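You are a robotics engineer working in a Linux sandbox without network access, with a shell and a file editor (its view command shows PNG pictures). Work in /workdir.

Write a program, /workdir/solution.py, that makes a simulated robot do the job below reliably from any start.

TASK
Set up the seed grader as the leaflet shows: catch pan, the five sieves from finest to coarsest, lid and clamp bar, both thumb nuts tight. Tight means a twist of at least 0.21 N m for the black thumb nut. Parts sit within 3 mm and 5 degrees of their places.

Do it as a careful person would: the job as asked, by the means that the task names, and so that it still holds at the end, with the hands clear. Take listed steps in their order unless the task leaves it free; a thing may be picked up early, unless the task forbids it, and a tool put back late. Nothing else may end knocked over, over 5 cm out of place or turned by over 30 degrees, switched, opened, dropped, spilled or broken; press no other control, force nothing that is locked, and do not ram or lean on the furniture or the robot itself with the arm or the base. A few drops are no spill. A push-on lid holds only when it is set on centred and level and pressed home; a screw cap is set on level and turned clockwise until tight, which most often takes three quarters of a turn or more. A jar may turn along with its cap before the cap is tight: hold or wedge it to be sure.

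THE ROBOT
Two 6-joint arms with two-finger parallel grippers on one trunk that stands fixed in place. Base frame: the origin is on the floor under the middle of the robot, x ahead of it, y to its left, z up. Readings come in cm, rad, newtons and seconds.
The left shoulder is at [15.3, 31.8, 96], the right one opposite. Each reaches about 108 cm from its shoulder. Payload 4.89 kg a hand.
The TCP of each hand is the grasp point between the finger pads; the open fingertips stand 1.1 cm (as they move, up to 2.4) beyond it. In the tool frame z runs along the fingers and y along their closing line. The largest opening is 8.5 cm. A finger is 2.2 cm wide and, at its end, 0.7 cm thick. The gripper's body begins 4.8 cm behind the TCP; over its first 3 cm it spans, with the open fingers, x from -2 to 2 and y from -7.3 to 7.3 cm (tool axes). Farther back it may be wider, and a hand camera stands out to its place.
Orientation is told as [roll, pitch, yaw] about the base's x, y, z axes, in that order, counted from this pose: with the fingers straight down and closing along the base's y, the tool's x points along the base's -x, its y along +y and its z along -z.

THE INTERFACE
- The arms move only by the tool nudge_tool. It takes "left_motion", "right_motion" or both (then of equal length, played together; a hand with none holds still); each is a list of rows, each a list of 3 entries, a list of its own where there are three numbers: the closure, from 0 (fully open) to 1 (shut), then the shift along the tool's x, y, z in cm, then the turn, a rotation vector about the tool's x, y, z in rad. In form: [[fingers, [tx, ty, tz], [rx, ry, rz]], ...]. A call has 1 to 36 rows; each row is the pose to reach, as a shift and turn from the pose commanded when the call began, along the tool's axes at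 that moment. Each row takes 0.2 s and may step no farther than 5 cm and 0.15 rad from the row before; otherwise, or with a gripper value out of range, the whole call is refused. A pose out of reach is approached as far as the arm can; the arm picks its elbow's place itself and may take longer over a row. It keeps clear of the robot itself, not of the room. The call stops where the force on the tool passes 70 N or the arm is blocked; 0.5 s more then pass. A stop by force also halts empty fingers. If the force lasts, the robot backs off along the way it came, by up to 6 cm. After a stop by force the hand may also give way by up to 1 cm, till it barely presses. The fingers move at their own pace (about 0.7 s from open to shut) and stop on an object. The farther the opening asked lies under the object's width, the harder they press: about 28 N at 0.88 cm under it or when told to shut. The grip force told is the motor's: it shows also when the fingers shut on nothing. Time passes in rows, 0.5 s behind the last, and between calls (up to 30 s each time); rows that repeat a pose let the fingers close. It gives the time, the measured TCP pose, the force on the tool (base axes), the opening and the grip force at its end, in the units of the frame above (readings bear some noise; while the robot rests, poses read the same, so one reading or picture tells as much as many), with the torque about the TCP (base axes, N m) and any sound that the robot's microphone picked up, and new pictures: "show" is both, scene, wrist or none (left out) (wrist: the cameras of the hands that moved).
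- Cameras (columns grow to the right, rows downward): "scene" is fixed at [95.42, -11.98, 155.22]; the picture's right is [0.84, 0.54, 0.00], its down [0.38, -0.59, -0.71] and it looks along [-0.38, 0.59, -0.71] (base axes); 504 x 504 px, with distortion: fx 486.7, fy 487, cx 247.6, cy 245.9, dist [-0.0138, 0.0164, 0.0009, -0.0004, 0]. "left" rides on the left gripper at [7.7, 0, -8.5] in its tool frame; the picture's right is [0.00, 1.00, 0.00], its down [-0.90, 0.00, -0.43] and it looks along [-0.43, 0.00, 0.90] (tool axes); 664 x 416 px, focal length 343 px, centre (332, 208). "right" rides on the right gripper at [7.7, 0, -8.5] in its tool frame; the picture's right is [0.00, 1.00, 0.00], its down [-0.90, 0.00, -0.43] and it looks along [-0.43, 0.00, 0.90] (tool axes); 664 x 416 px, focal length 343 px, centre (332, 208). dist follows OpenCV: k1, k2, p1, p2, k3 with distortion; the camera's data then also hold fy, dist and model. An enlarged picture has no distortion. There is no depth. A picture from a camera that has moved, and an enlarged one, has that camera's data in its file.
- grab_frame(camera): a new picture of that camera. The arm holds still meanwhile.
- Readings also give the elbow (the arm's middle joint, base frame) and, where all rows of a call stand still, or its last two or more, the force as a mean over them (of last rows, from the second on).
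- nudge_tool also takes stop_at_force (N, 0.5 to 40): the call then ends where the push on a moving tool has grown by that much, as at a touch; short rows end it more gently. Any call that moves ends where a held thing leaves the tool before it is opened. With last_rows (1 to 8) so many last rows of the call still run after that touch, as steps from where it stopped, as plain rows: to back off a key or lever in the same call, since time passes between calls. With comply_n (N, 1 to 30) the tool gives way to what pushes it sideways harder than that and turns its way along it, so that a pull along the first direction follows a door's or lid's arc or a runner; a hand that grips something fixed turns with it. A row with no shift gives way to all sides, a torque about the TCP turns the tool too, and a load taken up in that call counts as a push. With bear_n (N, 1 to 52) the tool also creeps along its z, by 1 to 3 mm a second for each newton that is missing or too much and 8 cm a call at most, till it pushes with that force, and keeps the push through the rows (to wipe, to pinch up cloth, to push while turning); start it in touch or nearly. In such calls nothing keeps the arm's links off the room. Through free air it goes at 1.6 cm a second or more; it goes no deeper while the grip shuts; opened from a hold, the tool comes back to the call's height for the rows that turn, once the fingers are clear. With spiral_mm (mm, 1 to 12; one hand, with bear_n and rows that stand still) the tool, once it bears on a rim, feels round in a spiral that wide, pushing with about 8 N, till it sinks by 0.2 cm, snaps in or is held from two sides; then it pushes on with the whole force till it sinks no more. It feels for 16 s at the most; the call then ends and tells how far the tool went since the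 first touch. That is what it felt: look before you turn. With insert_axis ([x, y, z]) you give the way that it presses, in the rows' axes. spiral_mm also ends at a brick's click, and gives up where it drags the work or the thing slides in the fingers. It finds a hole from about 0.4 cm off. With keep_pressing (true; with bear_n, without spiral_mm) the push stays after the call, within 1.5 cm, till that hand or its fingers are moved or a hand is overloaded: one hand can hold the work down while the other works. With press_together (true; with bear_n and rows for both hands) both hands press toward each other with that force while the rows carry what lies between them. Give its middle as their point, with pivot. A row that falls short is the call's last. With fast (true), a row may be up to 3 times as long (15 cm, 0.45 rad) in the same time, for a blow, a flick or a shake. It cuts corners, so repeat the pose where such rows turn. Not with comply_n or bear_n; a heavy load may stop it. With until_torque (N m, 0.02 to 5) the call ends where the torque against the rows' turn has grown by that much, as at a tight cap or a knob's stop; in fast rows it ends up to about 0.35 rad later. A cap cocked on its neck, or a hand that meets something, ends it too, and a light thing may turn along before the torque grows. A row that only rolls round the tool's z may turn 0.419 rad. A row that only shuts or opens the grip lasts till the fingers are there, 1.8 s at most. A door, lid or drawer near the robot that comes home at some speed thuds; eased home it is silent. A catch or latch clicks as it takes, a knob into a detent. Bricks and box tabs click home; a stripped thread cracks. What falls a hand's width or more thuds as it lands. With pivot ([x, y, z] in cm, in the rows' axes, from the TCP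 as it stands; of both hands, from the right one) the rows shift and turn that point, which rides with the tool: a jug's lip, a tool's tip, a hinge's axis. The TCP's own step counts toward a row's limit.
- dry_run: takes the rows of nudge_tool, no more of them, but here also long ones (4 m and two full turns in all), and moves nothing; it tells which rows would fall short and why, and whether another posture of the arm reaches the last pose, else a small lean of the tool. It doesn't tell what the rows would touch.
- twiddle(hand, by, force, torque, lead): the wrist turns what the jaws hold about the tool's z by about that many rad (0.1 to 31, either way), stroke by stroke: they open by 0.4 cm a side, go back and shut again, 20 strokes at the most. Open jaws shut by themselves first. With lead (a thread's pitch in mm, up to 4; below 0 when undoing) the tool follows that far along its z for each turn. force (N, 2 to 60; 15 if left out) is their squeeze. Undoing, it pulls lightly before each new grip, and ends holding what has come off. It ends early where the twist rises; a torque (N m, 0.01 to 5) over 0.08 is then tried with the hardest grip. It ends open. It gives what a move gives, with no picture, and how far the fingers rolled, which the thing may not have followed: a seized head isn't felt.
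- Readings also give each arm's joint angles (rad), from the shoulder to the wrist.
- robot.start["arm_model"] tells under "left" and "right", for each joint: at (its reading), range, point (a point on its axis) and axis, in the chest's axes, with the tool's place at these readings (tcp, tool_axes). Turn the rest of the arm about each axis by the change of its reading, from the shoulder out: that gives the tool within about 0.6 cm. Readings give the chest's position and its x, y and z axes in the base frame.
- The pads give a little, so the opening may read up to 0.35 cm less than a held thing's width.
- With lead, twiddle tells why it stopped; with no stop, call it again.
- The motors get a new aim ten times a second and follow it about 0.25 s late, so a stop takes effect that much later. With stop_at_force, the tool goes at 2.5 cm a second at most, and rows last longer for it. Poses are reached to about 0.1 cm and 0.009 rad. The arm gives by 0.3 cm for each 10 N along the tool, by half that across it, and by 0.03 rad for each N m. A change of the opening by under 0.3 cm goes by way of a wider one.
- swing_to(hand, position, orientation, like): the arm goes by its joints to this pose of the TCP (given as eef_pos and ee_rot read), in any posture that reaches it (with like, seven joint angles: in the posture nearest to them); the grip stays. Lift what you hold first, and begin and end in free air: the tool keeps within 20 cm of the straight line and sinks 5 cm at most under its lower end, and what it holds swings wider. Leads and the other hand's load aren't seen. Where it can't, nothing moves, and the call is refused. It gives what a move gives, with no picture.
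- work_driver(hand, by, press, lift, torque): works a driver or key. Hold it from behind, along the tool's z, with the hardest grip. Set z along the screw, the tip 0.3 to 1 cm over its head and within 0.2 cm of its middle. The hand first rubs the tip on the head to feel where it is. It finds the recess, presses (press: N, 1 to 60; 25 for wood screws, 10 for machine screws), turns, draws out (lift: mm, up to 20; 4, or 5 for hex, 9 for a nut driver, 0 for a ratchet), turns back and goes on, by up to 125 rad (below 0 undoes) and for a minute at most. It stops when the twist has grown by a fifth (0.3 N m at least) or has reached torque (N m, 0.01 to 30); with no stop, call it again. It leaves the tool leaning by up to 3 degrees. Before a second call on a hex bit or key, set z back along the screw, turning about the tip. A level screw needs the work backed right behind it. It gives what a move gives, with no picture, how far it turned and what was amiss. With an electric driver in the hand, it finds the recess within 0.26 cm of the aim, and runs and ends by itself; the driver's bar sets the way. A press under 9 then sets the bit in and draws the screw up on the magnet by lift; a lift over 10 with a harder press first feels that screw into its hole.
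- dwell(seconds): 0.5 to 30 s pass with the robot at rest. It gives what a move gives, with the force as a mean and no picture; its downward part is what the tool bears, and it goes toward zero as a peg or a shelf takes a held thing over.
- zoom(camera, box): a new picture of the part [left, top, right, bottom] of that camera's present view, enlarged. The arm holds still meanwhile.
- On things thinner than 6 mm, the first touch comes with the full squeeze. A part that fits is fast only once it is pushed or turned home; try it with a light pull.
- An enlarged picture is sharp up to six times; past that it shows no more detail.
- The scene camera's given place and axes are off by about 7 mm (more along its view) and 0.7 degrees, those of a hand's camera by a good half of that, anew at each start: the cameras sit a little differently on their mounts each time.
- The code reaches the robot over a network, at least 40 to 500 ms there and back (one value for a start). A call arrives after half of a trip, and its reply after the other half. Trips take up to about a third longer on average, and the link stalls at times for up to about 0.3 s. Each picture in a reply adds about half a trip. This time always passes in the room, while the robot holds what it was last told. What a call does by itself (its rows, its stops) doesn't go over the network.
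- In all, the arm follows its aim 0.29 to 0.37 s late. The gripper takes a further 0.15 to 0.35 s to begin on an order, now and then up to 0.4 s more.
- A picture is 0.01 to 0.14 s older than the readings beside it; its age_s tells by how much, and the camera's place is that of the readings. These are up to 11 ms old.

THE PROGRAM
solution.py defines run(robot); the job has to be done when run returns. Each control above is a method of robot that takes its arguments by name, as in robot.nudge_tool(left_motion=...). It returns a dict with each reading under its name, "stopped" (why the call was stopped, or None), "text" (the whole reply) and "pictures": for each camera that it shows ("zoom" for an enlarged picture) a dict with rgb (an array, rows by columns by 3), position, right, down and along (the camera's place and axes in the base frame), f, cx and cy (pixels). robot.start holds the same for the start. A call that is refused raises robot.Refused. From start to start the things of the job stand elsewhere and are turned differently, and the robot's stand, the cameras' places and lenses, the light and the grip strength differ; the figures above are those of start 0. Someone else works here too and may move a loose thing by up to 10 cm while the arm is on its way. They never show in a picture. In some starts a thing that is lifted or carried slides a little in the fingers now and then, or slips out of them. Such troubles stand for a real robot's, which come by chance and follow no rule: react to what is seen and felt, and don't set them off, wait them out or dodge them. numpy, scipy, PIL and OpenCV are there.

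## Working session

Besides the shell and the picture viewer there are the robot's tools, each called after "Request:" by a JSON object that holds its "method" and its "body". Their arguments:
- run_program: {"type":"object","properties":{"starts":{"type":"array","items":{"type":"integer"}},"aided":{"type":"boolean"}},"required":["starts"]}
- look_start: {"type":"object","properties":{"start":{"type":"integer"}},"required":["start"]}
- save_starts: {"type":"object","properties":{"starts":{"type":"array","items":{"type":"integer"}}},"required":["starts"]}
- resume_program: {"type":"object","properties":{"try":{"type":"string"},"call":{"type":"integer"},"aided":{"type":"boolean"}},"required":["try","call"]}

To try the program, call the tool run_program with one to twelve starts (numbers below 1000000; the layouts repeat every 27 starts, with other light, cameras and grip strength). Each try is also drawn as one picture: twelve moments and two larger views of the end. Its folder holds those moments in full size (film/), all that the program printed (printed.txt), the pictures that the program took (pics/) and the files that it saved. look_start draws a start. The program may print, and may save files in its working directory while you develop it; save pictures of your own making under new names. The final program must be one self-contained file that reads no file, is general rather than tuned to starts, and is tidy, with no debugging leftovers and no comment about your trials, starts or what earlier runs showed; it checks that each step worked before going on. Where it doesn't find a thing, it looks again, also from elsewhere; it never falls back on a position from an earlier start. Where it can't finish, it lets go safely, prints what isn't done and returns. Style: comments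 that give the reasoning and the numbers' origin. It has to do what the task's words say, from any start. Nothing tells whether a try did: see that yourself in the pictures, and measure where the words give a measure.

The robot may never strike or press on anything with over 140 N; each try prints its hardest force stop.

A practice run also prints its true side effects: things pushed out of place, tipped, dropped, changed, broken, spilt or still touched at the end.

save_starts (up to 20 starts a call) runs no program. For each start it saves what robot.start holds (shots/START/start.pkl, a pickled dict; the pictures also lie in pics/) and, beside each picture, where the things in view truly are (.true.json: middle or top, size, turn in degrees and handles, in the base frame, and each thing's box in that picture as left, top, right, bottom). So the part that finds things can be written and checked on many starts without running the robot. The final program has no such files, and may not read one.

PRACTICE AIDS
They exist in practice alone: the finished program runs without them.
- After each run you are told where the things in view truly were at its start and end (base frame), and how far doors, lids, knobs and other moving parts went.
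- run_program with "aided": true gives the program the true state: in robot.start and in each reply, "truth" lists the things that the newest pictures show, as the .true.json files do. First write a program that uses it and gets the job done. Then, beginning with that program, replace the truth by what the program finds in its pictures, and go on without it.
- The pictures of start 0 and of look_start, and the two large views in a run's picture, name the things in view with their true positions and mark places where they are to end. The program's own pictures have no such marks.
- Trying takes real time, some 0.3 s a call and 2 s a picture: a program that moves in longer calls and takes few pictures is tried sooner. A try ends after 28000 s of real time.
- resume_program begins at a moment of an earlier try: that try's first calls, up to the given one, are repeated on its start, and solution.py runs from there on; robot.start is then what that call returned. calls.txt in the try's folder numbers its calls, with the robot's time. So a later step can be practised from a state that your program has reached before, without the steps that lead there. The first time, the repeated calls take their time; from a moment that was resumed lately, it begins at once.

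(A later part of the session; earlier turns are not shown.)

View /workdir/dev/m0.png

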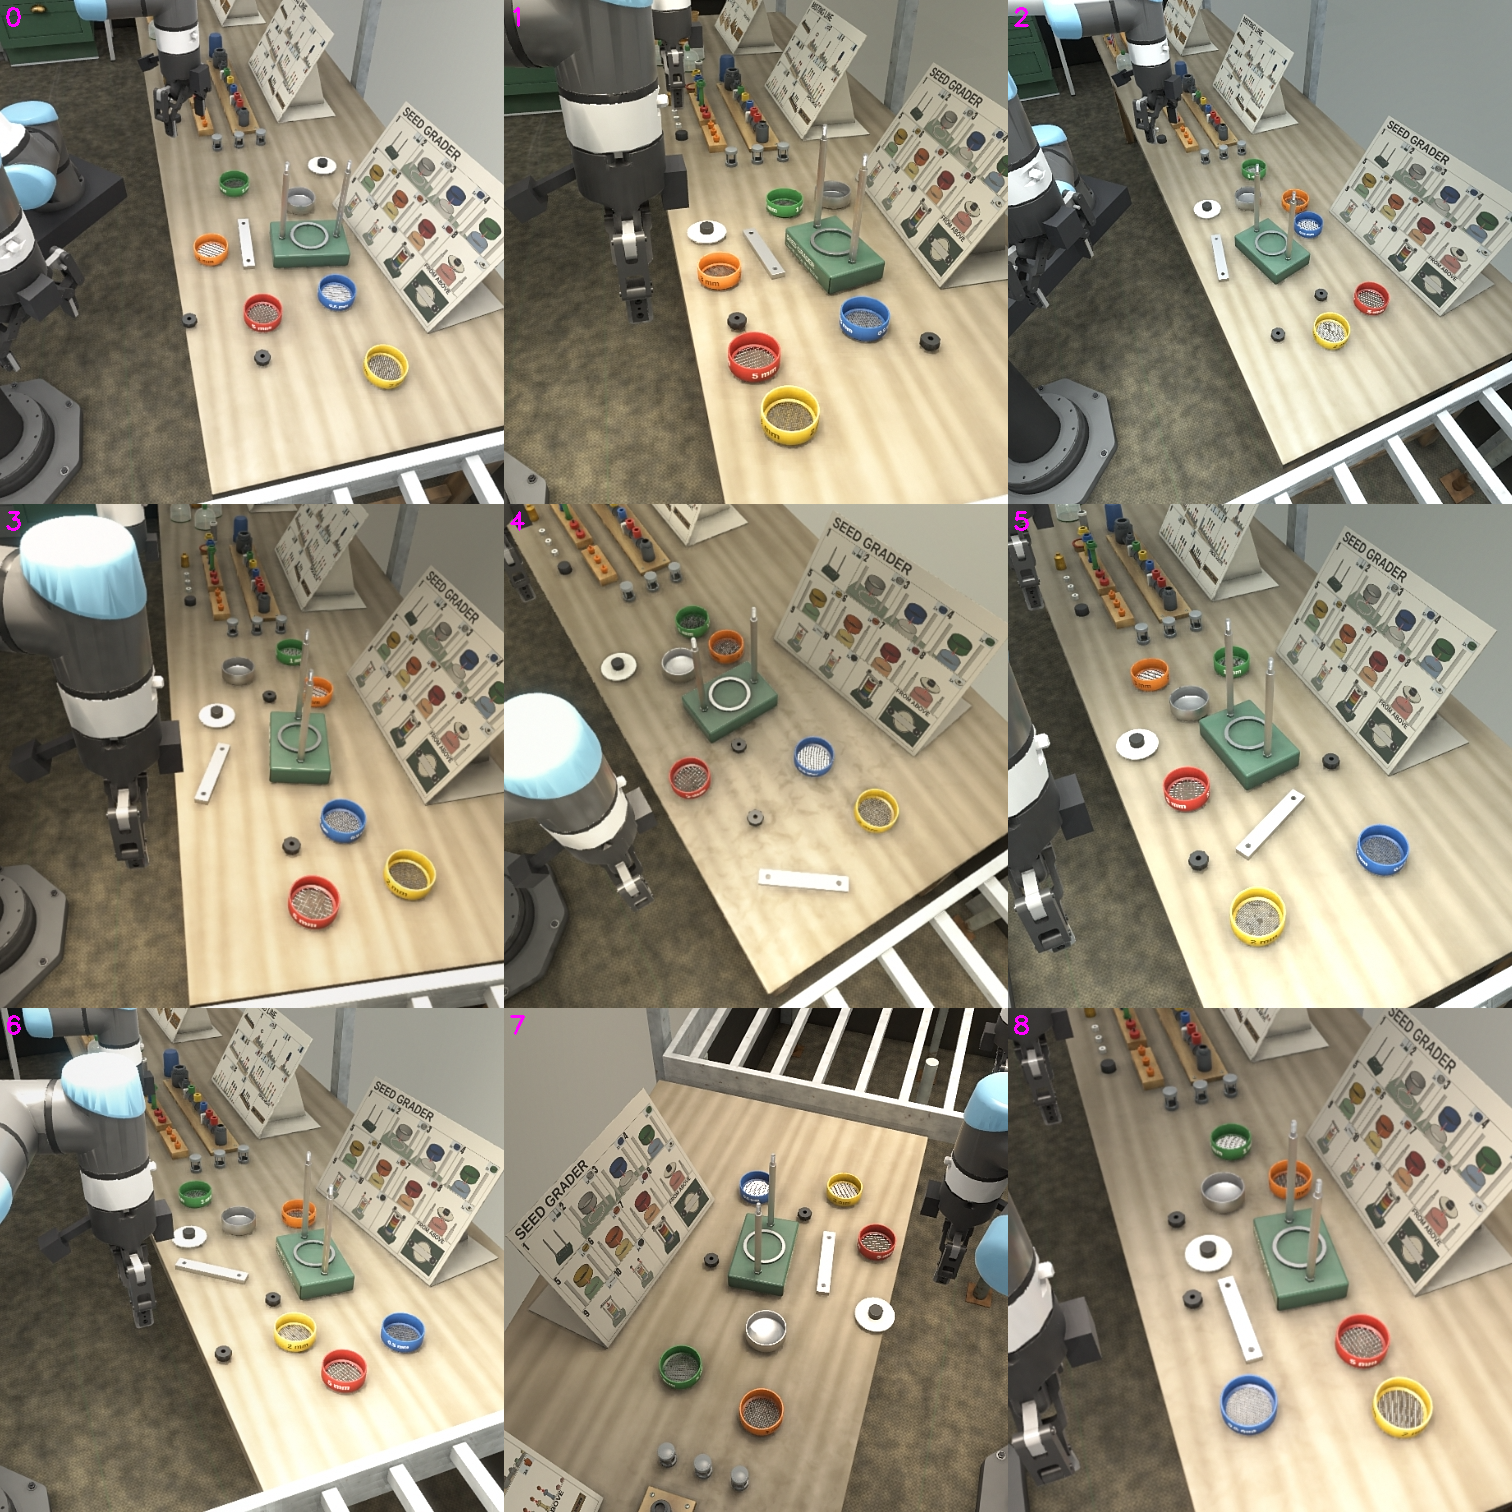

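View /workdir/dev/m1.png

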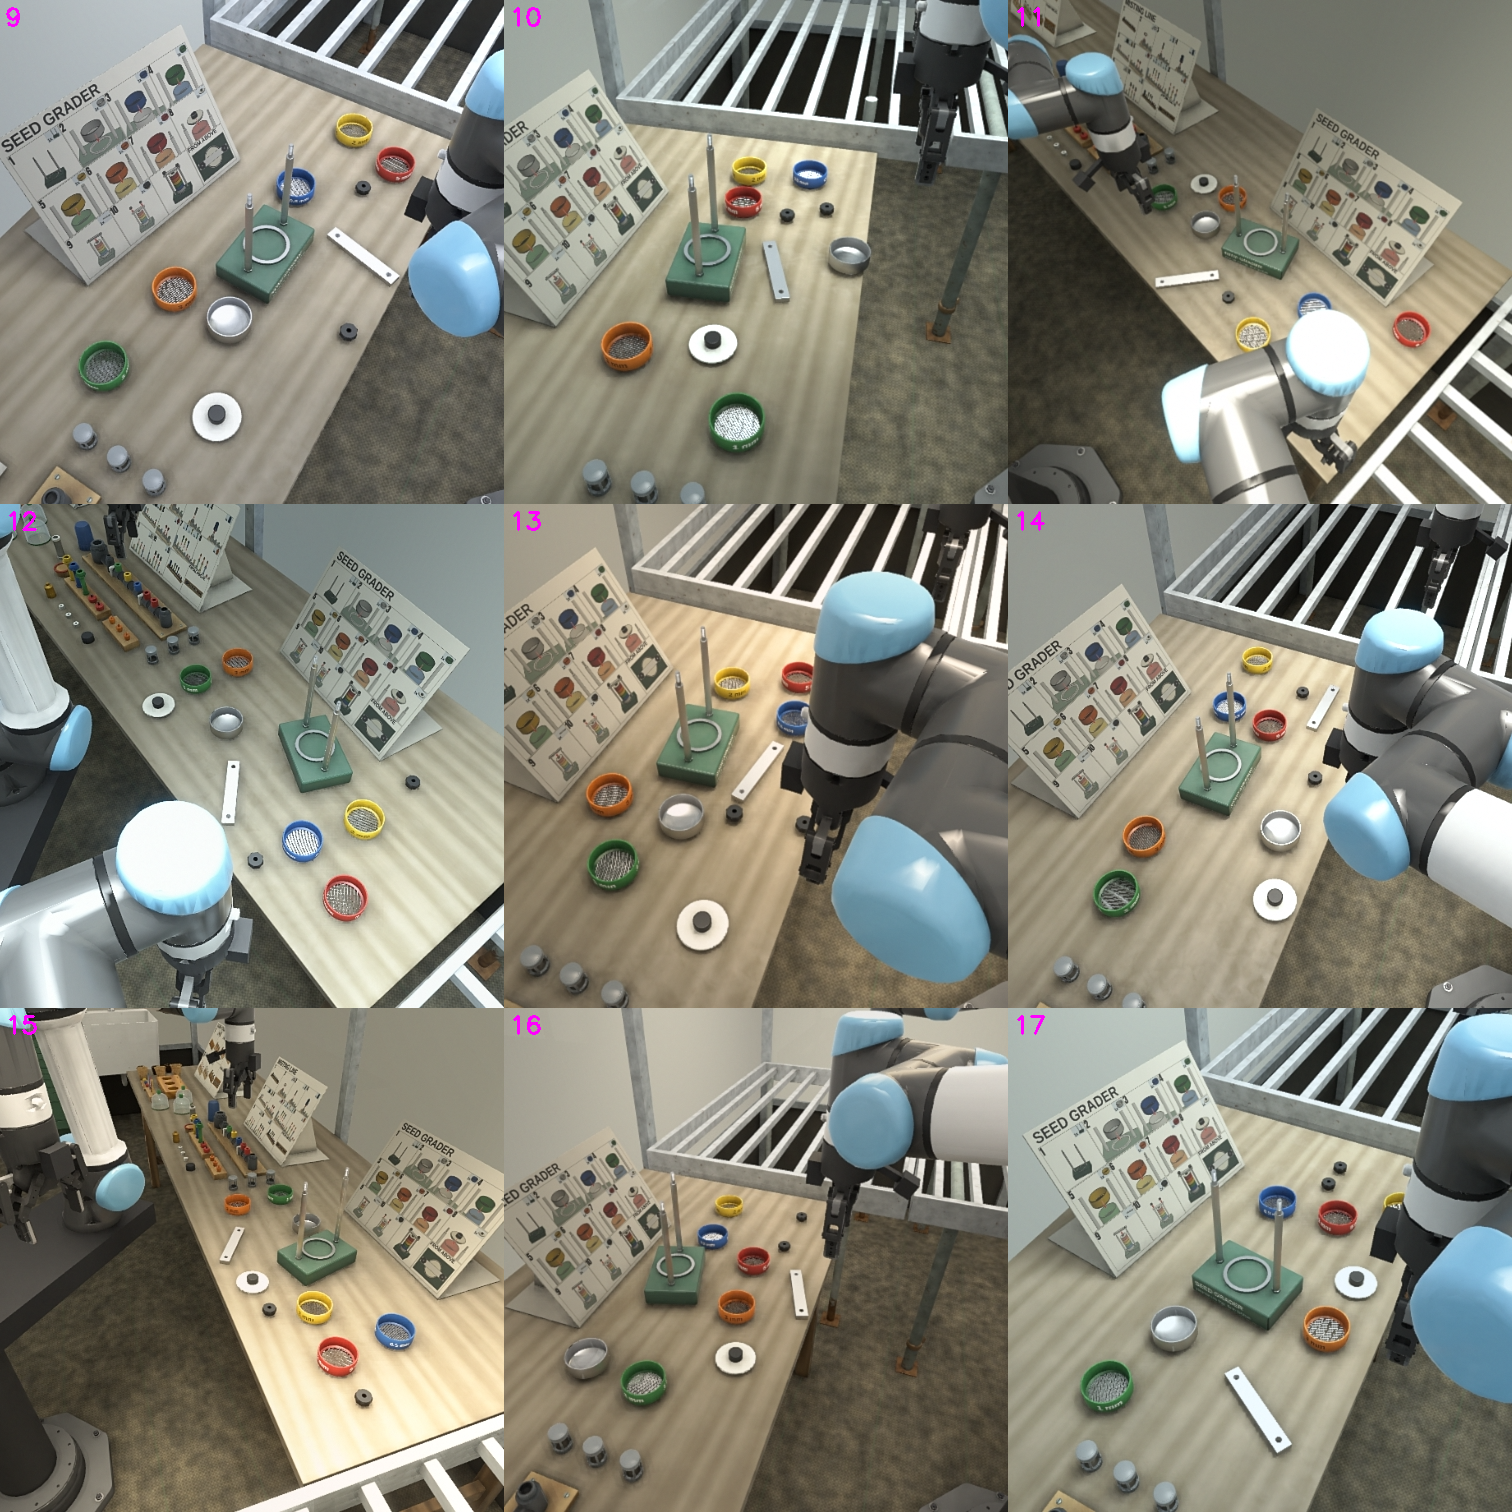

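```bash
cd /workdir; cat > solution.py <<'E'
import numpy as np, cv2
def run(robot):
    print(robot.start.keys())
    print([a for a in dir(robot) if not a.startswith('__')])
    for i,b in enumerate([[260,0,504,260],[270,20,400,150],[370,60,500,190],[265,100,395,230],[340,130,470,260],[180,100,310,290],[100,140,230,270]]):
        r=robot.zoom(camera='scene',box=b)
        print(r['text'], {k:v for k,v in r['pictures']['zoom'].items() if k!='rgb'}, r['pictures']['zoom']['rgb'].shape)
    print(r.get('truth'))
E
```

```text
(no output)
```

Request:
{"method": "run_program", "body": {"starts": [5], "aided": true}}

```text
start 5: the program ran to its end; ended at 2 s after 7 calls; force stops 0; side effects: none; picture: runs/003_start5/film.png
truly, at the start (base frame, cm): seed grader stand middle [84.6, -13.8, 86.6], turned 97.0 degrees; catch pan middle [78.9, 1.7, 75.6], turned 3.0 degrees; blue sieve middle [93.9, -43.6, 75.6], turned 142.0 degrees; green sieve middle [92.0, 10.8, 75.6], turned -21.0 degrees; yellow sieve middle [71.4, -45.5, 75.6], turned 109.0 degrees; orange sieve middle [74.6, 13.8, 75.6], turned 76.0 degrees; red sieve middle [70.6, -19.1, 75.6], turned 69.0 degrees; white sieve lid middle [66.3, -4.0, 75.2], turned -58.0 degrees; clamp bar middle [80.9, -30.9, 74.6], turned -153.0 degrees; black thumb nut middle [67.3, -33.0, 74.9], turned -57.0 degrees; black thumb nut middle [96.7, -23.4, 74.9], turned -85.0 degrees
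truly, at the end (base frame, cm): seed grader stand middle [84.6, -13.8, 86.6], turned 97.0 degrees; catch pan middle [78.9, 1.7, 75.6], turned 3.0 degrees; blue sieve middle [93.9, -43.6, 75.6], turned 142.0 degrees; green sieve middle [92.0, 10.8, 75.6], turned -21.0 degrees; yellow sieve middle [71.4, -45.5, 75.6], turned 109.0 degrees; orange sieve middle [74.6, 13.8, 75.6], turned 76.0 degrees; red sieve middle [70.6, -19.1, 75.6], turned 69.0 degrees; white sieve lid middle [66.3, -4.0, 75.2], turned -58.0 degrees; clamp bar middle [80.9, -30.9, 74.6], turned -153.0 degrees; black thumb nut middle [67.3, -33.0, 74.9], turned -57.0 degrees; black thumb nut middle [96.7, -23.4, 74.9], turned -85.0 degrees
6477, -0.6967]), 'along': array([ 0.2995,  0.629 , -0.7174]), 'f': 2150.2, 'cx': -67.2, 'cy': 565.1, 'age_s': 0.071} (504, 504, 3)
3.86 times; it has an f, cx and cy of its own {'position': array([ 53.36, -80.4 , 148.77]), 'right': array([ 0.9029, -0.4299,  0.    ]), 'down': array([-0.3084, -0.6477, -0.6967]), 'along': array([ 0.2995,  0.629 , -0.7174]), 'f': 2147.6, 'cx': -357.0, 'cy': 449.1, 'age_s': 0.068} (504, 504, 3)
2.65 times; it has an f, cx and cy of its own {'position': array([ 53.36, -80.4 , 148.77]), 'right': array([ 0.9029, -0.4299,  0.    ]), 'down': array([-0.3084, -0.6477, -0.6967]), 'along': array([ 0.2995,  0.629 , -0.7174]), 'f': 1474.8, 'cx': 258.7, 'cy': 387.0, 'age_s': 0.102} (504, 504, 3)
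3.87 times; it has an f, cx and cy of its own {'position': array([ 53.36, -80.4 , 148.77]), 'right': array([ 0.9029, -0.4299,  0.    ]), 'down': array([-0.3084, -0.6477, -0.6967]), 'along': array([ 0.2995,  0.629 , -0.7174]), 'f': 2154.4, 'cx': 572.1, 'cy': 410.5, 'age_s': 0.079} (504, 504, 3)
[{'name': 'seed grader stand', 'centre': [84.6, -13.8, 86.6], 'size': [17.0, 11.5, 25.2], 'yaw': 97.0, 'tilt': 0, 'foot_top_z': [74.0, 99.2]}, {'name': 'catch pan', 'centre': [78.9, 1.7, 75.6], 'size': [7.8, 7.8, 3.2], 'yaw': 3.0, 'tilt': 0, 'foot_top_z': [74.0, 77.2]}, {'name': 'blue sieve', 'centre': [93.9, -43.6, 75.6], 'size': [7.8, 7.8, 3.2], 'yaw': 142.0, 'tilt': 0, 'foot_top_z': [74.0, 77.2]}, {'name': 'green sieve', 'centre': [92.0, 10.8, 75.6], 'size': [7.8, 7.8, 3.2], 'yaw': -21.0, 'tilt': 0, 'foot_top_z': [74.0, 77.2]}, {'name': 'yellow sieve', 'centre': [71.4, -45.5, 75.6], 'size': [7.8, 7.8, 3.2], 'yaw': 109.0, 'tilt': 0, 'foot_top_z': [74.0, 77.2]}, {'name': 'orange sieve', 'centre': [74.6, 13.8, 75.6], 'size': [7.8, 7.8, 3.2], 'yaw': 76.0, 'tilt': 0, 'foot_top_z': [74.0, 77.2]}, {'name': 'red sieve', 'centre': [70.6, -19.1, 75.6], 'size': [7.8, 7.8, 3.2], 'yaw': 69.0, 'tilt': 0, 'foot_top_z': [74.0, 77.2]}, {'name': 'white sieve lid', 'centre': [66.3, -4.0, 75.2], 'size': [7.8, 7.8, 2.4], 'yaw': -58.0, 'tilt': 0, 'foot_top_z': [74.0, 76.4]}, {'name': 'clamp bar', 'centre': [80.9, -30.9, 74.6], 'size': [15.6, 2.6, 1.2], 'yaw': -153.0, 'tilt': 0, 'foot_top_z': [74.0, 75.2]}, {'name': 'black thumb nut', 'centre': [67.3, -33.0, 74.9], 'size': [3.2, 3.2, 1.9], 'yaw': -57.0, 'tilt': 0, 'foot_top_z': [74.0, 75.9]}, {'name': 'black thumb nut', 'centre': [96.7, -23.4, 74.9], 'size': [3.2, 3.2, 1.9], 'yaw': -85.0, 'tilt': 0, 'foot_top_z': [74.0, 75.9]}]
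```

```bash
cd /workdir; ls runs runs/003_start5 runs/003_start5/*/; cat runs/003_start5/calls.txt; head -c 1500 runs/003_start5/printed.txt; cat > dev/tile.py <<'E'
import sys,cv2,numpy as np
out=sys.argv[1]; cols=int(sys.argv[2]); fs=sys.argv[3:]
ims=[cv2.imread(f) for f in fs]
h=max(i.shape[0] for i in ims); w=max(i.shape[1] for i in ims)
rows=(len(ims)+cols-1)//cols
m=np.zeros((rows*h,cols*w,3),np.uint8)
for k,im in enumerate(ims):
    r,c=divmod(k,cols); m[r*h:r*h+im.shape[0],c*w:c*w+im.shape[1]]=im
    cv2.putText(m,fs[k].split('/')[-1][:-4],(c*w+4,r*h+14),0,0.45,(255,0,255),1)
cv2.imwrite(out,m)
E
python3 dev/tile.py dev/t.png 3 runs/003_start5/pics/00[2-7]_zoom.png
```

```text
runs:
003_start5

runs/003_start5:
calls.txt
film
film.png
pics
printed.txt
solution.py

runs/003_start5/film/:
00_0s.png
01_0s.png
02_0s.png
03_0s.png
04_0s.png
05_0s.png
06_2s.png
07_2s.png
08_2s.png
09_2s.png
10_2s.png
11_2s.png

runs/003_start5/pics/:
000_left.json
000_left.png
000_right.json
000_right.png
000_scene.json
000_scene.png
001_zoom.json
001_zoom.png
002_zoom.json
002_zoom.png
003_zoom.json
003_zoom.png
004_zoom.json
004_zoom.png
005_zoom.json
005_zoom.png
006_zoom.json
006_zoom.png
007_zoom.json
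007_zoom.png
1 0.1 s zoom
2 0.5 s zoom
3 0.9 s zoom
4 1.2 s zoom
5 1.5 s zoom
6 1.8 s zoom
7 2.1 s zoom
dict_keys(['stopped', 'text', 'time_s', 'left_eef_pos', 'left_ee_rot', 'left_force', 'left_wrist_torque', 'left_finger_gap', 'left_finger_force', 'left_joint angles', 'left_elbow', 'right_eef_pos', 'right_ee_rot', 'right_force', 'right_wrist_torque', 'right_finger_gap', 'right_finger_force', 'right_joint angles', 'right_elbow', 'chest position', 'chest axes', 'truth', 'pictures', 'arm_model'])
['Refused', '_answer', '_n', 'start']
1.93 times; it has an f, cx and cy of its own {'position': array([ 53.36, -80.4 , 148.77]), 'right': array([ 0.9029, -0.4299,  0.    ]), 'down': array([-0.3084, -0.6477, -0.6967]), 'along': array([ 0.2995,  0.629 , -0.7174]), 'f': 1074.4, 'cx': 1.8, 'cy': 476.7, 'age_s': 0.096} (504, 504, 3)
3.86 times; it has an f, cx and cy of its own {'position': array([ 53.36, -80.4 , 148.77]), 'right': array([ 0.9029, -0.4299,  0.    ]), 'down': array([-0.3084, -0.6477, -0.6967]), 'along': array([ 0.2995,  0.629 , -0.7174]), 'f': 2146.2, 'cx': -86.5, 'cy': 874.0, 'age_s': 0.096} (504, 504, 3)
3.85 times; it has an f, cx and cy of its own {'position': array([ 53.36, -80.4 , 148.77]), 'right': array([ 0.9029, -0.4299,  0.    ]), 'down': array([-0.3084, -0.6477, -0.6967]), 'along': array([ 0.2995,  0.629 , -0.7174]), 'f': 2142.2, 'cx': -471.8, 'cy': 718.8, 'age_s': 0.083} (504, 504, 3)
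3.86 times; it has an f, cx and cy of its own {'position': array([ 53.36, -80.4 , 148.77]), 'right': array([ 0.9029, -0.4299,  0.    ]), 'down': array([-0.3084, -0.6477, -0.6967]), 
```

View /workdir/dev/t.png

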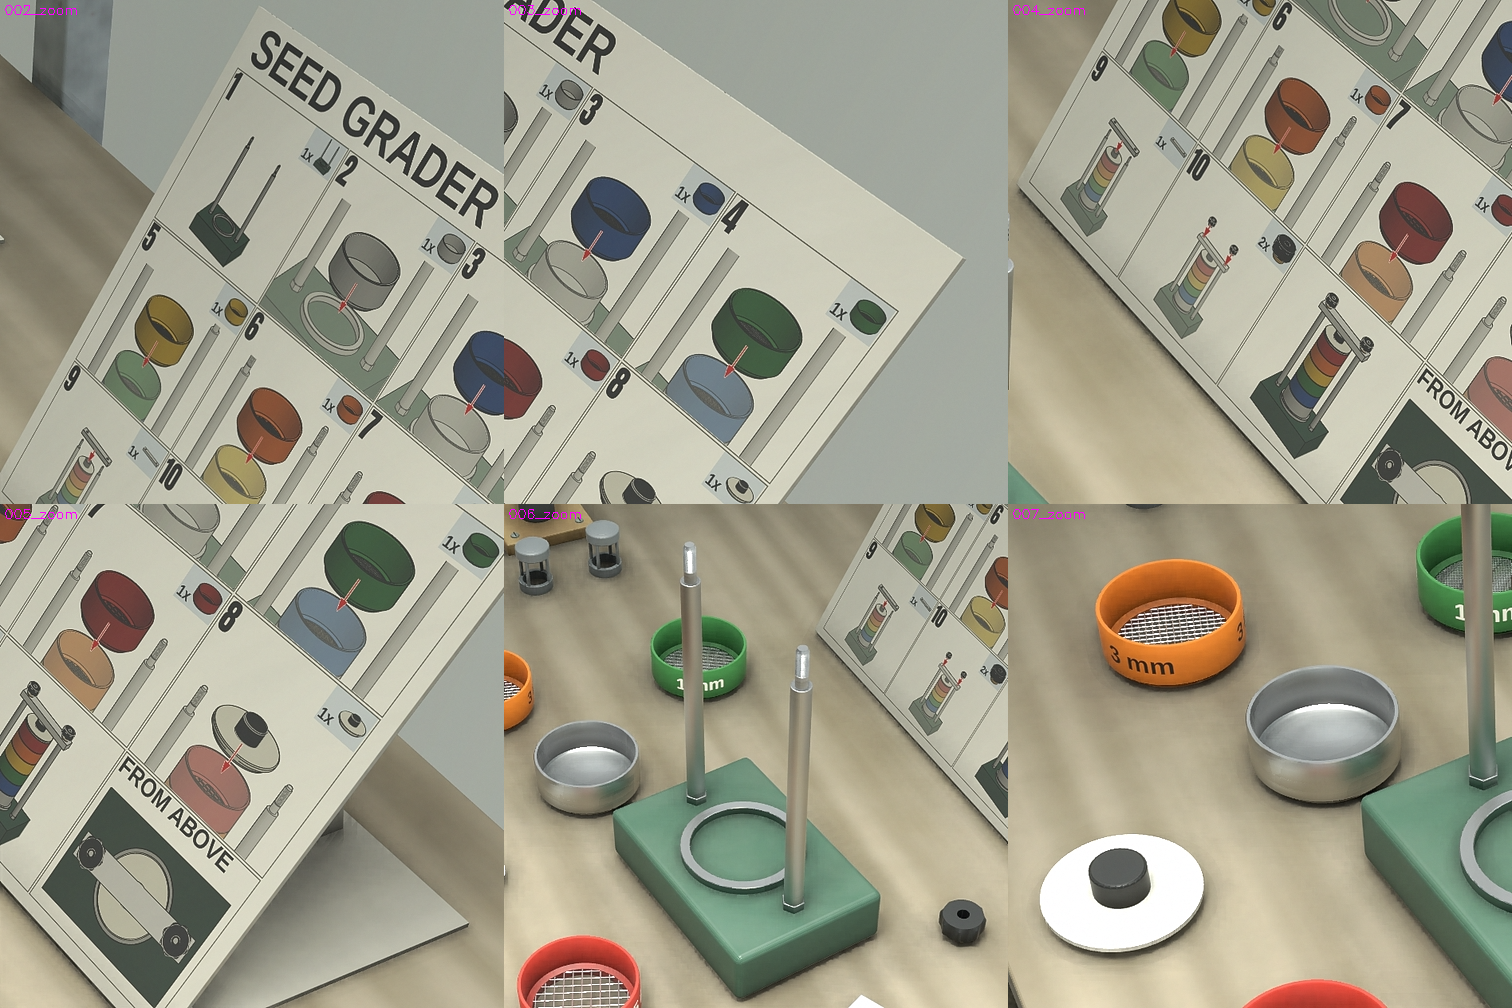

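Request:
{"method": "look_start", "body": {"start": 5}}

```text
time_s: 0.0
left_eef_pos: [56.06, -0.05, 107.6]
left_ee_rot: [0.0, 0.0, 0.0]
left_force: [-0.5, -1.0, 0.8]
left_wrist_torque: [-0.03, -0.02, 0.0]
left_finger_gap: 8.54
left_finger_force: 0.1
left_joint angles: [0.492, 0.361, 0.0, 1.312, 1.672, 1.571, 0.492]
left_elbow: [19.01, 33.94, 135.7]
right_eef_pos: [48.7, -48.94, 103.98]
right_ee_rot: [0.0, 0.0, 0.0]
right_force: [-0.1, 0.1, -0.4]
right_wrist_torque: [-0.03, 0.06, -0.03]
right_finger_gap: 8.53
right_finger_force: 0.2
right_joint angles: [-0.476, -0.161, 0.0, 1.983, 1.822, 1.571, -0.476]
right_elbow: [0.14, -38.4, 137.99]
chest position: [-0.01, -0.0, 96.0]
chest axes: [[1.0, 0.0, 0.0], [0.0, 1.0, 0.0], [0.0, 0.0, 1.0]]
pictures: runs/004_start5/pics/000_scene.png, runs/004_start5/pics/000_right.png, runs/004_start5/pics/000_left.png
```

View /workdir/dev/m2.png

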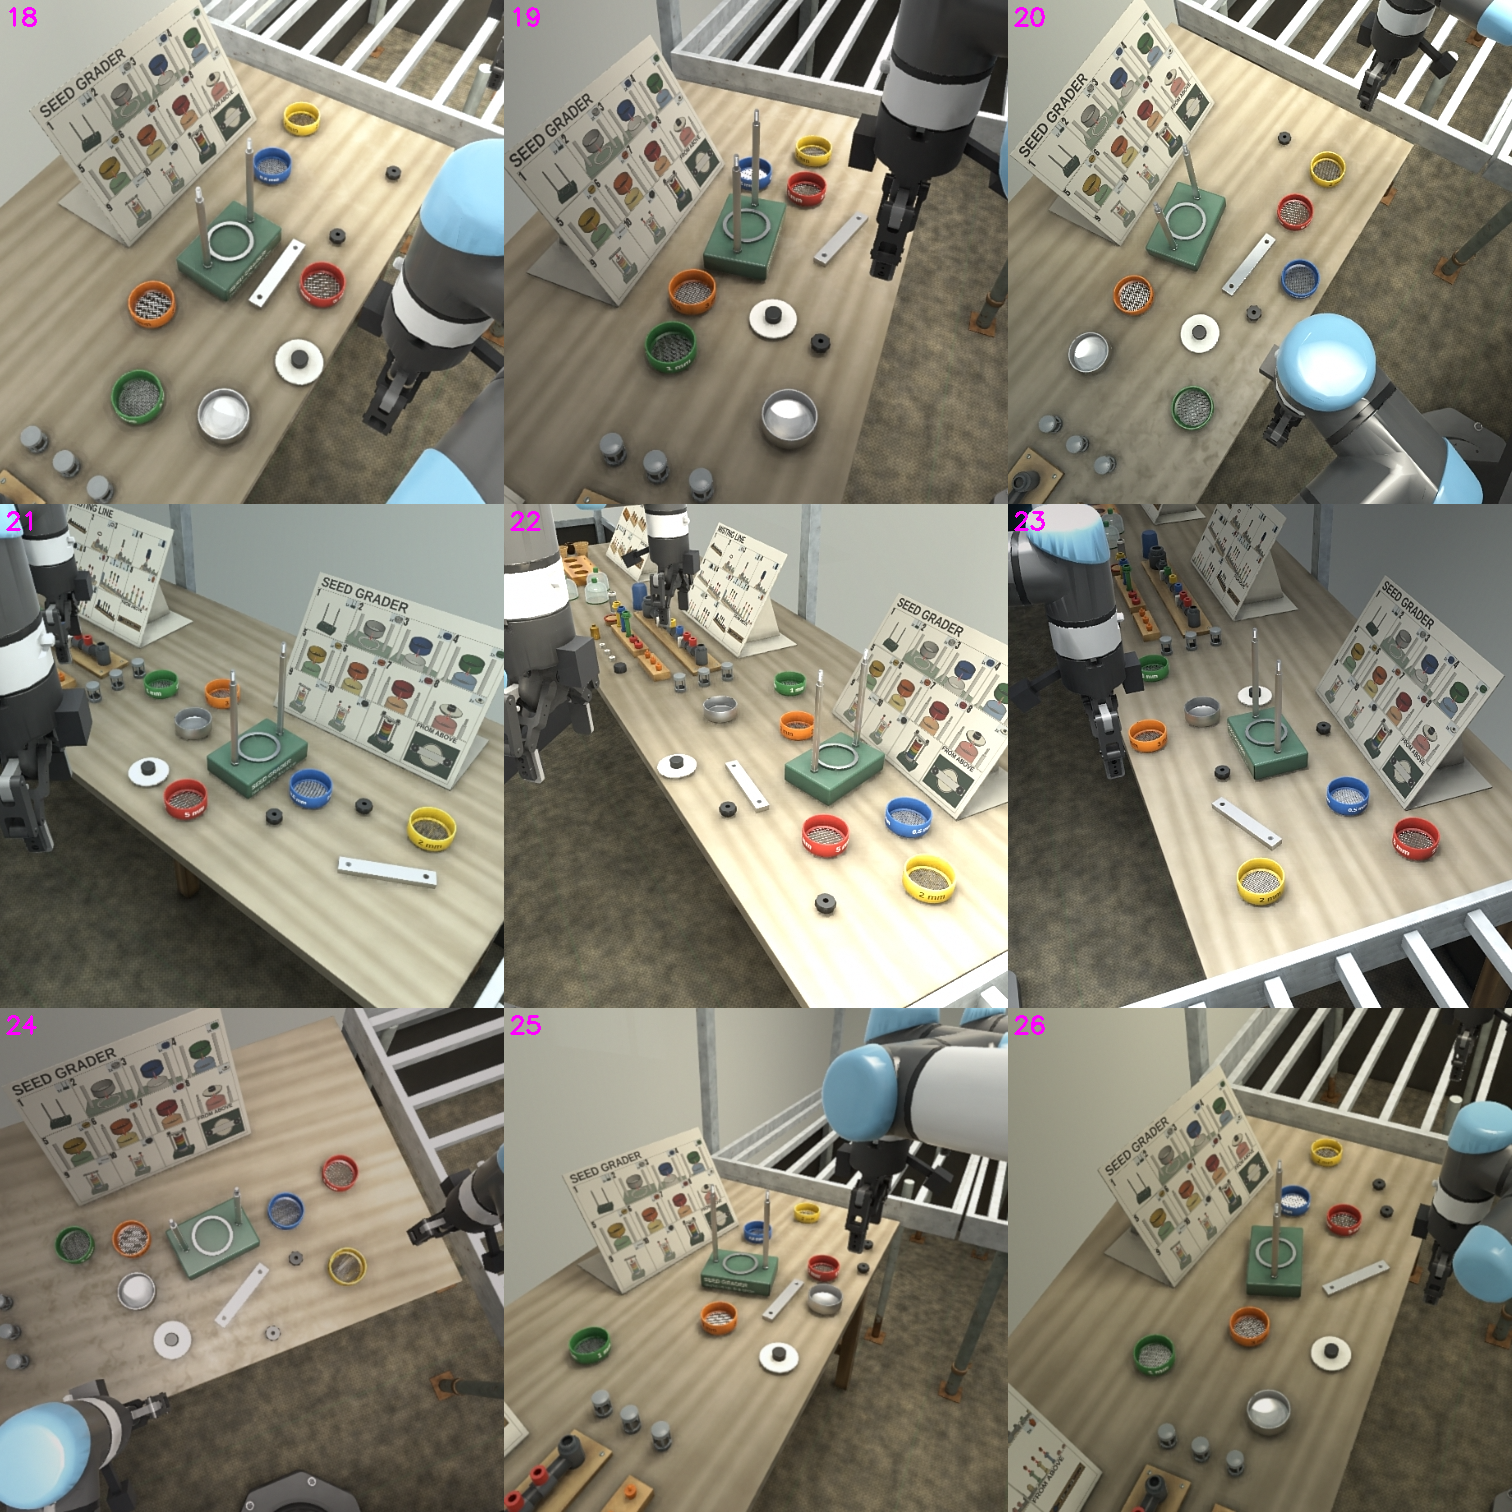

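```bash
cd /workdir; cat > dev/common.py <<'E'
import pickle,json,numpy as np
def load(s): return pickle.load(open(f'/workdir/shots/{s}/start.pkl','rb'))
def truth(s):
    out=[]
    for c in ('scene','left','right'):
        for t in json.load(open(f'/workdir/shots/{s}/pics/000_{c}.true.json'))['things']:
            if not any(o['name']==t['name'] and o['centre']==t['centre'] for o in out): out.append(t)
    return out
E
python3 - <<'E'
import sys; sys.path.insert(0,'dev')
from common import *
for s in range(27):
    d=load(s); t=truth(s)
    st=[x for x in t if x['name'].startswith('seed')][0]
    c=np.array(st['centre'][:2]); a=np.radians(st['yaw']); u=np.array([np.cos(a),np.sin(a)])
    L=np.array([6,42.]);R=np.array([6,-42.])
    f=lambda p,o:np.linalg.norm(p-o)
    ang=lambda o:np.degrees(np.arccos(abs((c-o)@u)/f(c,o)))
    far=[(x['name'][:3],round(min(f(np.array(x['centre'][:2]),L),f(np.array(x['centre'][:2]),R)))) for x in t[1:11]]
    print(s,len(t),'stand L %.0f (%.0f deg) R %.0f (%.0f deg)'%(f(c,L),ang(L),f(c,R),ang(R)),'rods',[ (round(f(c+k*6.3*u,L)),round(f(c+k*6.3*u,R))) for k in (1,-1)],[x for x in far if x[1]>89])
for s in (0,1,7):
  for h in ('left','right'):
    m=load(s)['arm_model'][h]; P=np.array(m['point']);A=np.array(m['axis'])
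    n=A[1]; e=np.cross(n,[0,0,1])
    print(h,m['at'],[(round((p-P[0])@e,2),round((p-P[0])@n,2),round(p[2],2)) for p in list(P[1:])+[np.array(m['tcp'])]].__repr__().replace('np.float64',''))
names=set(x['name'] for s in range(40) for x in truth(s)); print(names)
E
```

```text
0 12 stand L 63 (16 deg) R 121 (25 deg) rods [(57, 115), (69, 126)] []
1 15 stand L 95 (48 deg) R 90 (78 deg) rods [(99, 89), (91, 92)] [('cat', 93), ('bla', 91)]
2 12 stand L 57 (40 deg) R 108 (90 deg) rods [(52, 108), (62, 108)] []
3 12 stand L 94 (67 deg) R 86 (57 deg) rods [(96, 82), (91, 89)] [('yel', 90), ('ora', 93)]
4 12 stand L 94 (40 deg) R 82 (17 deg) rods [(90, 76), (99, 88)] [('ora', 93)]
5 11 stand L 96 (48 deg) R 84 (77 deg) rods [(92, 85), (101, 82)] [('gre', 91), ('bla', 93)]
6 13 stand L 97 (63 deg) R 89 (63 deg) rods [(100, 86), (95, 92)] [('blu', 90), ('ora', 93)]
7 11 stand L 95 (54 deg) R 88 (72 deg) rods [(99, 87), (91, 91)] [('blu', 90), ('gre', 91), ('bla', 99)]
8 11 stand L 96 (63 deg) R 87 (62 deg) rods [(99, 84), (93, 90)] [('ora', 93)]
9 11 stand L 91 (61 deg) R 86 (63 deg) rods [(94, 83), (88, 89)] [('gre', 91), ('ora', 94)]
10 11 stand L 95 (57 deg) R 91 (70 deg) rods [(99, 89), (92, 93)] [('ora', 93)]
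11 13 stand L 94 (37 deg) R 88 (88 deg) rods [(100, 88), (89, 89)] [('ora', 92), ('red', 91)]
12 16 stand L 64 (83 deg) R 119 (54 deg) rods [(64, 123), (65, 115)] []
13 14 stand L 102 (51 deg) R 90 (77 deg) rods [(106, 89), (98, 92)] [('cat', 90), ('gre', 91), ('ora', 103)]
14 11 stand L 94 (57 deg) R 87 (68 deg) rods [(97, 85), (91, 90)] [('ora', 91)]
15 16 stand L 61 (47 deg) R 115 (2 deg) rods [(56, 109), (65, 121)] []
16 11 stand L 98 (43 deg) R 94 (85 deg) rods [(94, 95), (103, 93)] [('cat', 93)]
17 12 stand L 95 (25 deg) R 85 (30 deg) rods [(90, 80), (101, 91)] [('cat', 94), ('gre', 92)]
18 11 stand L 97 (64 deg) R 91 (63 deg) rods [(100, 89), (94, 94)] [('blu', 90), ('yel', 90), ('ora', 95)]
19 13 stand L 96 (53 deg) R 90 (73 deg) rods [(99, 89), (92, 92)] [('blu', 90), ('ora', 92)]
20 11 stand L 100 (48 deg) R 93 (81 deg) rods [(96, 94), (104, 92)] [('ora', 92)]
21 16 stand L 65 (34 deg) R 113 (13 deg) rods [(70, 119), (60, 107)] [('yel', 93)]
22 16 stand L 72 (53 deg) R 117 (8 deg) rods [(69, 111), (76, 123)] [('yel', 92)]
23 11 stand L 95 (59 deg) R 88 (67 deg) rods [(98, 86), (92, 91)] [('blu', 91), ('red', 96), ('whi', 91), ('bla', 101)]
24 12 stand L 95 (53 deg) R 88 (73 deg) rods [(92, 90), (99, 87)] [('gre', 93), ('ora', 94)]
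25 11 stand L 101 (51 deg) R 86 (1 deg) rods [(97, 80), (105, 92)] [('gre', 100)]
26 11 stand L 95 (40 deg) R 89 (86 deg) rods [(100, 89), (90, 90)] [('gre', 96)]
left [-0.74002, -0.36704, 0.0, 2.12476, 1.75772, 1.5708, -0.74002] [((0.0), (-13.8), (0.0)), ((0.0), (-13.8), (0.0)), ((-15.25), (-0.7), (39.67)), ((23.26), (-0.7), (32.38)), ((23.27), (-13.4), (32.38)), ((33.27), (-13.4), (22.38)), ((33.26), (-13.4), (8.18))]
right [0.54768, 0.43075, 0.0, 1.2699, 1.70013, 1.57115, 0.54838] [((-0.0), (13.8), (0.0)), ((-0.0), (13.8), (0.0)), ((17.75), (0.7), (38.62)), ((56.62), (0.7), (33.54)), ((56.62), (13.4), (33.54)), ((66.61), (13.4), (23.54)), ((66.61), (13.39), (9.33))]
left [0.23021, 0.33249, 0.0, 1.50971, 1.84237, 1.57045, 0.23021] [((-0.0), (-13.8), (0.0)), ((-0.0), (-13.8), (0.0)), ((13.88), (-0.7), (40.17)), ((51.64), (-0.7), (29.67)), ((51.64), (-13.4), (29.67)), ((61.64), (-13.4), (19.67)), ((61.64), (-13.4), (5.47))]
right [-0.28117, -0.05952, 0.0, 1.89124, 1.83172, 1.5708, -0.28117] [((-0.0), (13.8), (0.0)), ((-0.0), (13.8), (0.0)), ((-2.53), (0.69), (42.42)), ((35.34), (0.7), (32.32)), ((35.34), (13.4), (32.32)), ((45.34), (13.4), (22.32)), ((45.34), (13.4), (8.11))]
left [0.36041, 0.20438, 0.0, 1.43292, 1.63712, 1.57062, 0.36006] [((-0.0), (-13.8), (0.0)), ((-0.0), (-13.8), (0.0)), ((8.62), (-0.7), (41.62)), ((47.73), (-0.7), (39.01)), ((47.73), (-13.4), (39.01)), ((57.73), (-13.4), (29.01)), ((57.74), (-13.41), (14.81))]
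right [-0.21188, -0.11729, 0.0, 1.92492, 1.80938, 1.57341, -0.21206] [((-0.0), (13.8), (0.0)), ((-0.0), (13.8), (0.0)), ((-4.98), (0.7), (42.21)), ((33.13), (0.7), (33.01)), ((33.13), (13.4), (33.01)), ((43.15), (13.37), (23.03)), ((43.18), (13.34), (8.83))]
{'black thumb nut', 'orange nozzle', 'nozzle block', 'catch pan', 'green sieve', 'grey cage', 'red sieve', 'orange sieve', 'clamp bar', 'yellow sieve', 'blue sieve', 'white sieve lid', 'seed grader stand'}
```

```bash
cd /workdir; cat > dev/base0.py <<'E'
import numpy as np, cv2, pickle
from scipy.spatial.transform import Rotation as Rot
np.set_printoptions(precision=3,suppress=True,linewidth=160)
R0=np.diag([-1.,1,-1]); Z=np.array([0,0,1.])
def rv(v): return Rot.from_rotvec(v).as_matrix()
def lg(R): return Rot.from_matrix(R).as_rotvec()
def unit(v): v=np.asarray(v,float); return v/np.linalg.norm(v)
def ori(yaw,tilt=0):
    # tool x (camera side) points along azimuth yaw+180; tilt>0: fingers point toward azimuth yaw
    return rv(Z*np.radians(yaw))@rv([0,-np.radians(tilt),0])@R0
class Arm:
    def __init__(s,robot,side):
        s.r=robot; s.side=side; s.last=robot.start; s.sync(); s.c=float(np.clip(1-s.gap/8.5,0,1))
        if s.last[side+'_finger_force']>5: s.c=1.0
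    def get(s,k): return s.last[s.side+'_'+k]
    @property
    def pos(s): return np.array(s.get('eef_pos'),float)
    @property
    def rot(s): return Rot.from_euler('xyz',s.get('ee_rot')).as_matrix()@R0
    @property
    def gap(s): return s.get('finger_gap')
    def sync(s): s.p=s.pos; s.R=s.rot
    def rep(s,tag=''):
        l=s.last
        print(tag,'n',s.r._n,'t',l['time_s'],'pos',s.pos,'err',s.pos-s.p,'rot',s.get('ee_rot'),'F',s.get('force'),'T',s.get('wrist_torque'),'gap',s.gap,s.get('finger_force'),'stop',l['stopped'],[x for x in l['text'].split('\n') if not x.startswith(('left_','right_','chest','time_s'))])
    def rows(s,poses,**kw):
        while poses:
            part,poses=poses[:36],poses[36:]
            rows=[[float(c),(s.R.T@(p-s.p)).tolist(),lg(s.R.T@R).tolist()] for c,p,R in part]
            s.last=s.r.nudge_tool(**{s.side+'_motion':rows},**kw)
            s.c,s.p,s.R=part[-1]
            if s.last['stopped'] or 'bear_n' in kw or 'comply_n' in kw:
                s.p=s.pos; break
        return s.last
    def go(s,p=None,R=None,c=None,step=3.5,turn=0.13,**kw):
        p=s.p if p is None else np.array(p,float); R=s.R if R is None else R; c=s.c if c is None else c
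        w=lg(R@s.R.T); n=int(max(1,np.ceil(np.linalg.norm(p-s.p)/step),np.ceil(np.linalg.norm(w)/turn)))
        return s.rows([(c,s.p+(p-s.p)*k/n,rv(w*k/n)@s.R) for k in range(1,n+1)],**kw)
    def grip(s,gap,**kw): return s.rows([(float(np.clip(1-gap/8.5,0,1)),s.p,s.R)]*2,**kw)
def proj(pic,P):
    d=np.asarray(P,float)-pic['position']; z=d@pic['along']
    return np.stack([pic['cx']+pic['f']*(d@pic['right'])/z,pic['cy']+pic['f']*(d@pic['down'])/z],-1)
def zoom_at(robot,cam,pic,P,half):
    u,v=proj(pic,P); h=half*pic['f']/((np.asarray(P)-pic['position'])@pic['along'])
    H,W=pic['rgb'].shape[:2]; w=h*W/H
    return robot.zoom(camera=cam,box=[int(max(0,u-w)),int(max(0,v-h)),int(min(W,u+w)),int(min(H,v+h))])
def find(rep,name): return [t for t in rep['truth'] if name in t['name']]
E
cat dev/base0.py > solution.py; cat >> solution.py <<'E'
def run(robot):
    L=Arm(robot,'left'); S=robot.start['pictures']['scene']; T=robot.start
    P=np.array([55,35,108.]); 
    L.go([40,45,112]); L.rep()
    v=S['position']-(P+[0,0,8]); az=np.degrees(np.arctan2(v[1],v[0])); el=np.degrees(np.arcsin(unit(v)[2]))
    print(az,el)
    # -x of the tool toward the camera
    L.go(P,ori(az,el)); L.rep()
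    for g in (8.5,7.8,3.0,0.2):
        L.grip(g); L.rep()
        r=zoom_at(robot,'scene',S,L.pos-4*L.R[:,2],9)
    zoom_at(robot,'scene',S,L.pos-14*L.R[:,2],18)
    r=robot.grab_frame(camera='left'); print(r.keys(), r['text']); print(L.R)
    L.grip(7.8)
    L.go(R=L.R@rv([0,0,-np.pi/2])); L.rep(); print(L.R)
    zoom_at(robot,'scene',S,L.pos-6*L.R[:,2]+2*L.R[:,0],10)
    zoom_at(robot,'scene',S,L.pos-14*L.R[:,2],18)
    robot.grab_frame(camera='left')
    L.grip(8.5)
    L.go([45,55,112],ori(0)); L.rep()
    for name in ('lid','pan','green','clamp'):
        c=np.array(find(T,name)[0]['centre'])
        L.go([c[0],c[1],100],ori(30))
        r=L.go([c[0],c[1],82],show='wrist'); L.rep(name)
        L.go([c[0],c[1],100])
E
```

```text
(no output)
```

Request:
{"method": "run_program", "body": {"starts": [2], "aided": true}}

```text
start 2: the program ran to its end; ended at 42 s after 31 calls; force stops 0; side effects: none; picture: runs/005_start2/film.png
truly, at the start (base frame, cm): seed grader stand middle [62.1, 50.4, 86.6], turned 149.0 degrees; catch pan middle [48.6, 67.8, 75.6], turned -65.0 degrees; blue sieve middle [68.2, 63.4, 75.6], turned 129.0 degrees; green sieve middle [44.9, 81.7, 75.6], turned 22.0 degrees; yellow sieve middle [82.2, 32.8, 75.6], turned 51.0 degrees; orange sieve middle [61.8, 71.6, 75.6], turned -54.0 degrees; red sieve middle [88.8, 44.7, 75.6], turned -92.0 degrees; white sieve lid middle [38.9, 60.2, 75.2], turned 94.0 degrees; clamp bar middle [50.0, 44.5, 74.6], turned -57.0 degrees; black thumb nut middle [77.6, 41.8, 74.9], turned -151.0 degrees; black thumb nut middle [71.7, 27.9, 74.9], turned -104.0 degrees; grey cage middle [27.6, 82.0, 76.1], turned -45.0 degrees
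truly, at the end (base frame, cm): seed grader stand middle [62.1, 50.4, 86.6], turned 149.0 degrees; catch pan middle [48.6, 67.8, 75.6], turned -65.0 degrees; blue sieve middle [68.2, 63.4, 75.6], turned 129.0 degrees; green sieve middle [44.9, 81.7, 75.6], turned 22.0 degrees; yellow sieve middle [82.2, 32.8, 75.6], turned 51.0 degrees; orange sieve middle [61.8, 71.6, 75.6], turned -54.0 degrees; red sieve middle [88.8, 44.7, 75.6], turned -92.0 degrees; white sieve lid middle [38.9, 60.2, 75.2], turned 94.0 degrees; clamp bar middle [50.0, 44.5, 74.6], turned -57.0 degrees; black thumb nut middle [77.6, 41.8, 74.9], turned -151.0 degrees; black thumb nut middle [71.7, 27.9, 74.9], turned -104.0 degrees
 0.0 stop None ["left joints allow a turn about the tool's z of: [1.571, -4.363]"]
 n 4 t 5.0 pos [ 54.97  35.03 107.92] err [-0.03  0.03 -0.08] rot [0.002, -0.55, -1.061] F [1.2, 0.4, -1.2] T [-0.03, -0.02, -0.02] gap 8.54 0.0 stop None ["left joints allow a turn about the tool's z of: [1.571, -4.363]"]
 n 6 t 6.6 pos [ 55.02  34.95 107.91] err [ 0.02 -0.05 -0.09] rot [0.002, -0.55, -1.061] F [-0.5, -0.2, 0.5] T [0.01, 0.04, 0.02] gap 7.85 0.2 stop None ["left joints allow a turn about the tool's z of: [1.571, -4.363]"]
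 n 8 t 8.3 pos [ 55.02  34.95 107.91] err [ 0.02 -0.05 -0.09] rot [0.002, -0.55, -1.061] F [0.5, -0.7, -1.0] T [-0.03, 0.02, 0.03] gap 3.01 0.0 stop None ["left joints allow a turn about the tool's z of: [1.571, -4.363]"]
 n 10 t 10.3 pos [ 55.02  34.95 107.91] err [ 0.02 -0.05 -0.09] rot [0.002, -0.55, -1.061] F [-0.8, -1.0, 0.0] T [0.02, 0.01, 0.03] gap 0.24 0.0 stop None ["left joints allow a turn about the tool's z of: [1.571, -4.363]"]
dict_keys(['stopped', 'text', 'taken', 'truth', 'pictures']) taken
[[-0.415  0.874  0.253]
 [ 0.746  0.486 -0.455]
 [-0.52   0.    -0.854]]
 n 15 t 15.7 pos [ 54.99  35.02 108.03] err [-0.01  0.02  0.03] rot [-0.544, -0.004, 0.508] F [-0.3, -0.1, -0.1] T [0.02, -0.02, 0.04] gap 7.81 0.1 stop None ["left joints allow a turn about the tool's z of: [3.142, -2.793]"]
[[-0.874 -0.415  0.253]
 [-0.486  0.746 -0.455]
 [-0.    -0.52  -0.854]]
 n 20 t 19.6 pos [ 45.01  55.03 112.11] err [0.01 0.03 0.11] rot [-0.002, 0.0, 0.0] F [0.2, -0.2, 0.4] T [0.0, -0.01, 0.0] gap 8.53 0.1 stop None ["left joints allow a turn about the tool's z of: [2.269, -3.665]"]
lid n 22 t 23.1 pos [38.81 60.14 82.07] err [-0.09 -0.06  0.07] rot [0.0, 0.0, 0.522] F [-0.2, 0.3, 0.3] T [0.02, 0.0, 0.03] gap 8.53 0.1 stop None ["left joints allow a turn about the tool's z of: [2.618, -3.316]"]
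pan n 25 t 28.3 pos [48.52 67.76 82.11] err [-0.08 -0.04  0.11] rot [0.0, 0.0, 0.522] F [-0.2, -0.9, 0.9] T [-0.01, 0.0, 0.0] gap 8.53 0.1 stop None ["left joints allow a turn about the tool's z of: [2.618, -3.316]"]
green n 28 t 33.8 pos [44.9  81.63 81.97] err [ 0.   -0.07 -0.03] rot [0.0, 0.0, 0.522] F [-0.2, -0.2, -0.1] T [0.03, -0.05, 0.0] gap 8.53 0.0 stop None ["left joints allow a turn about the tool's z of: [2.443, -3.491]"]
clamp n 31 t 40.4 pos [50.05 44.49 81.99] err [ 0.05 -0.01 -0.01] rot [0.002, 0.0, 0.522] F [-0.2, 0.3, 0.4] T [0.02, 0.0, -0.01] gap 8.53 0.0 stop None ["left joints allow a turn about the tool's z of: [3.142, -2.793]"]
```

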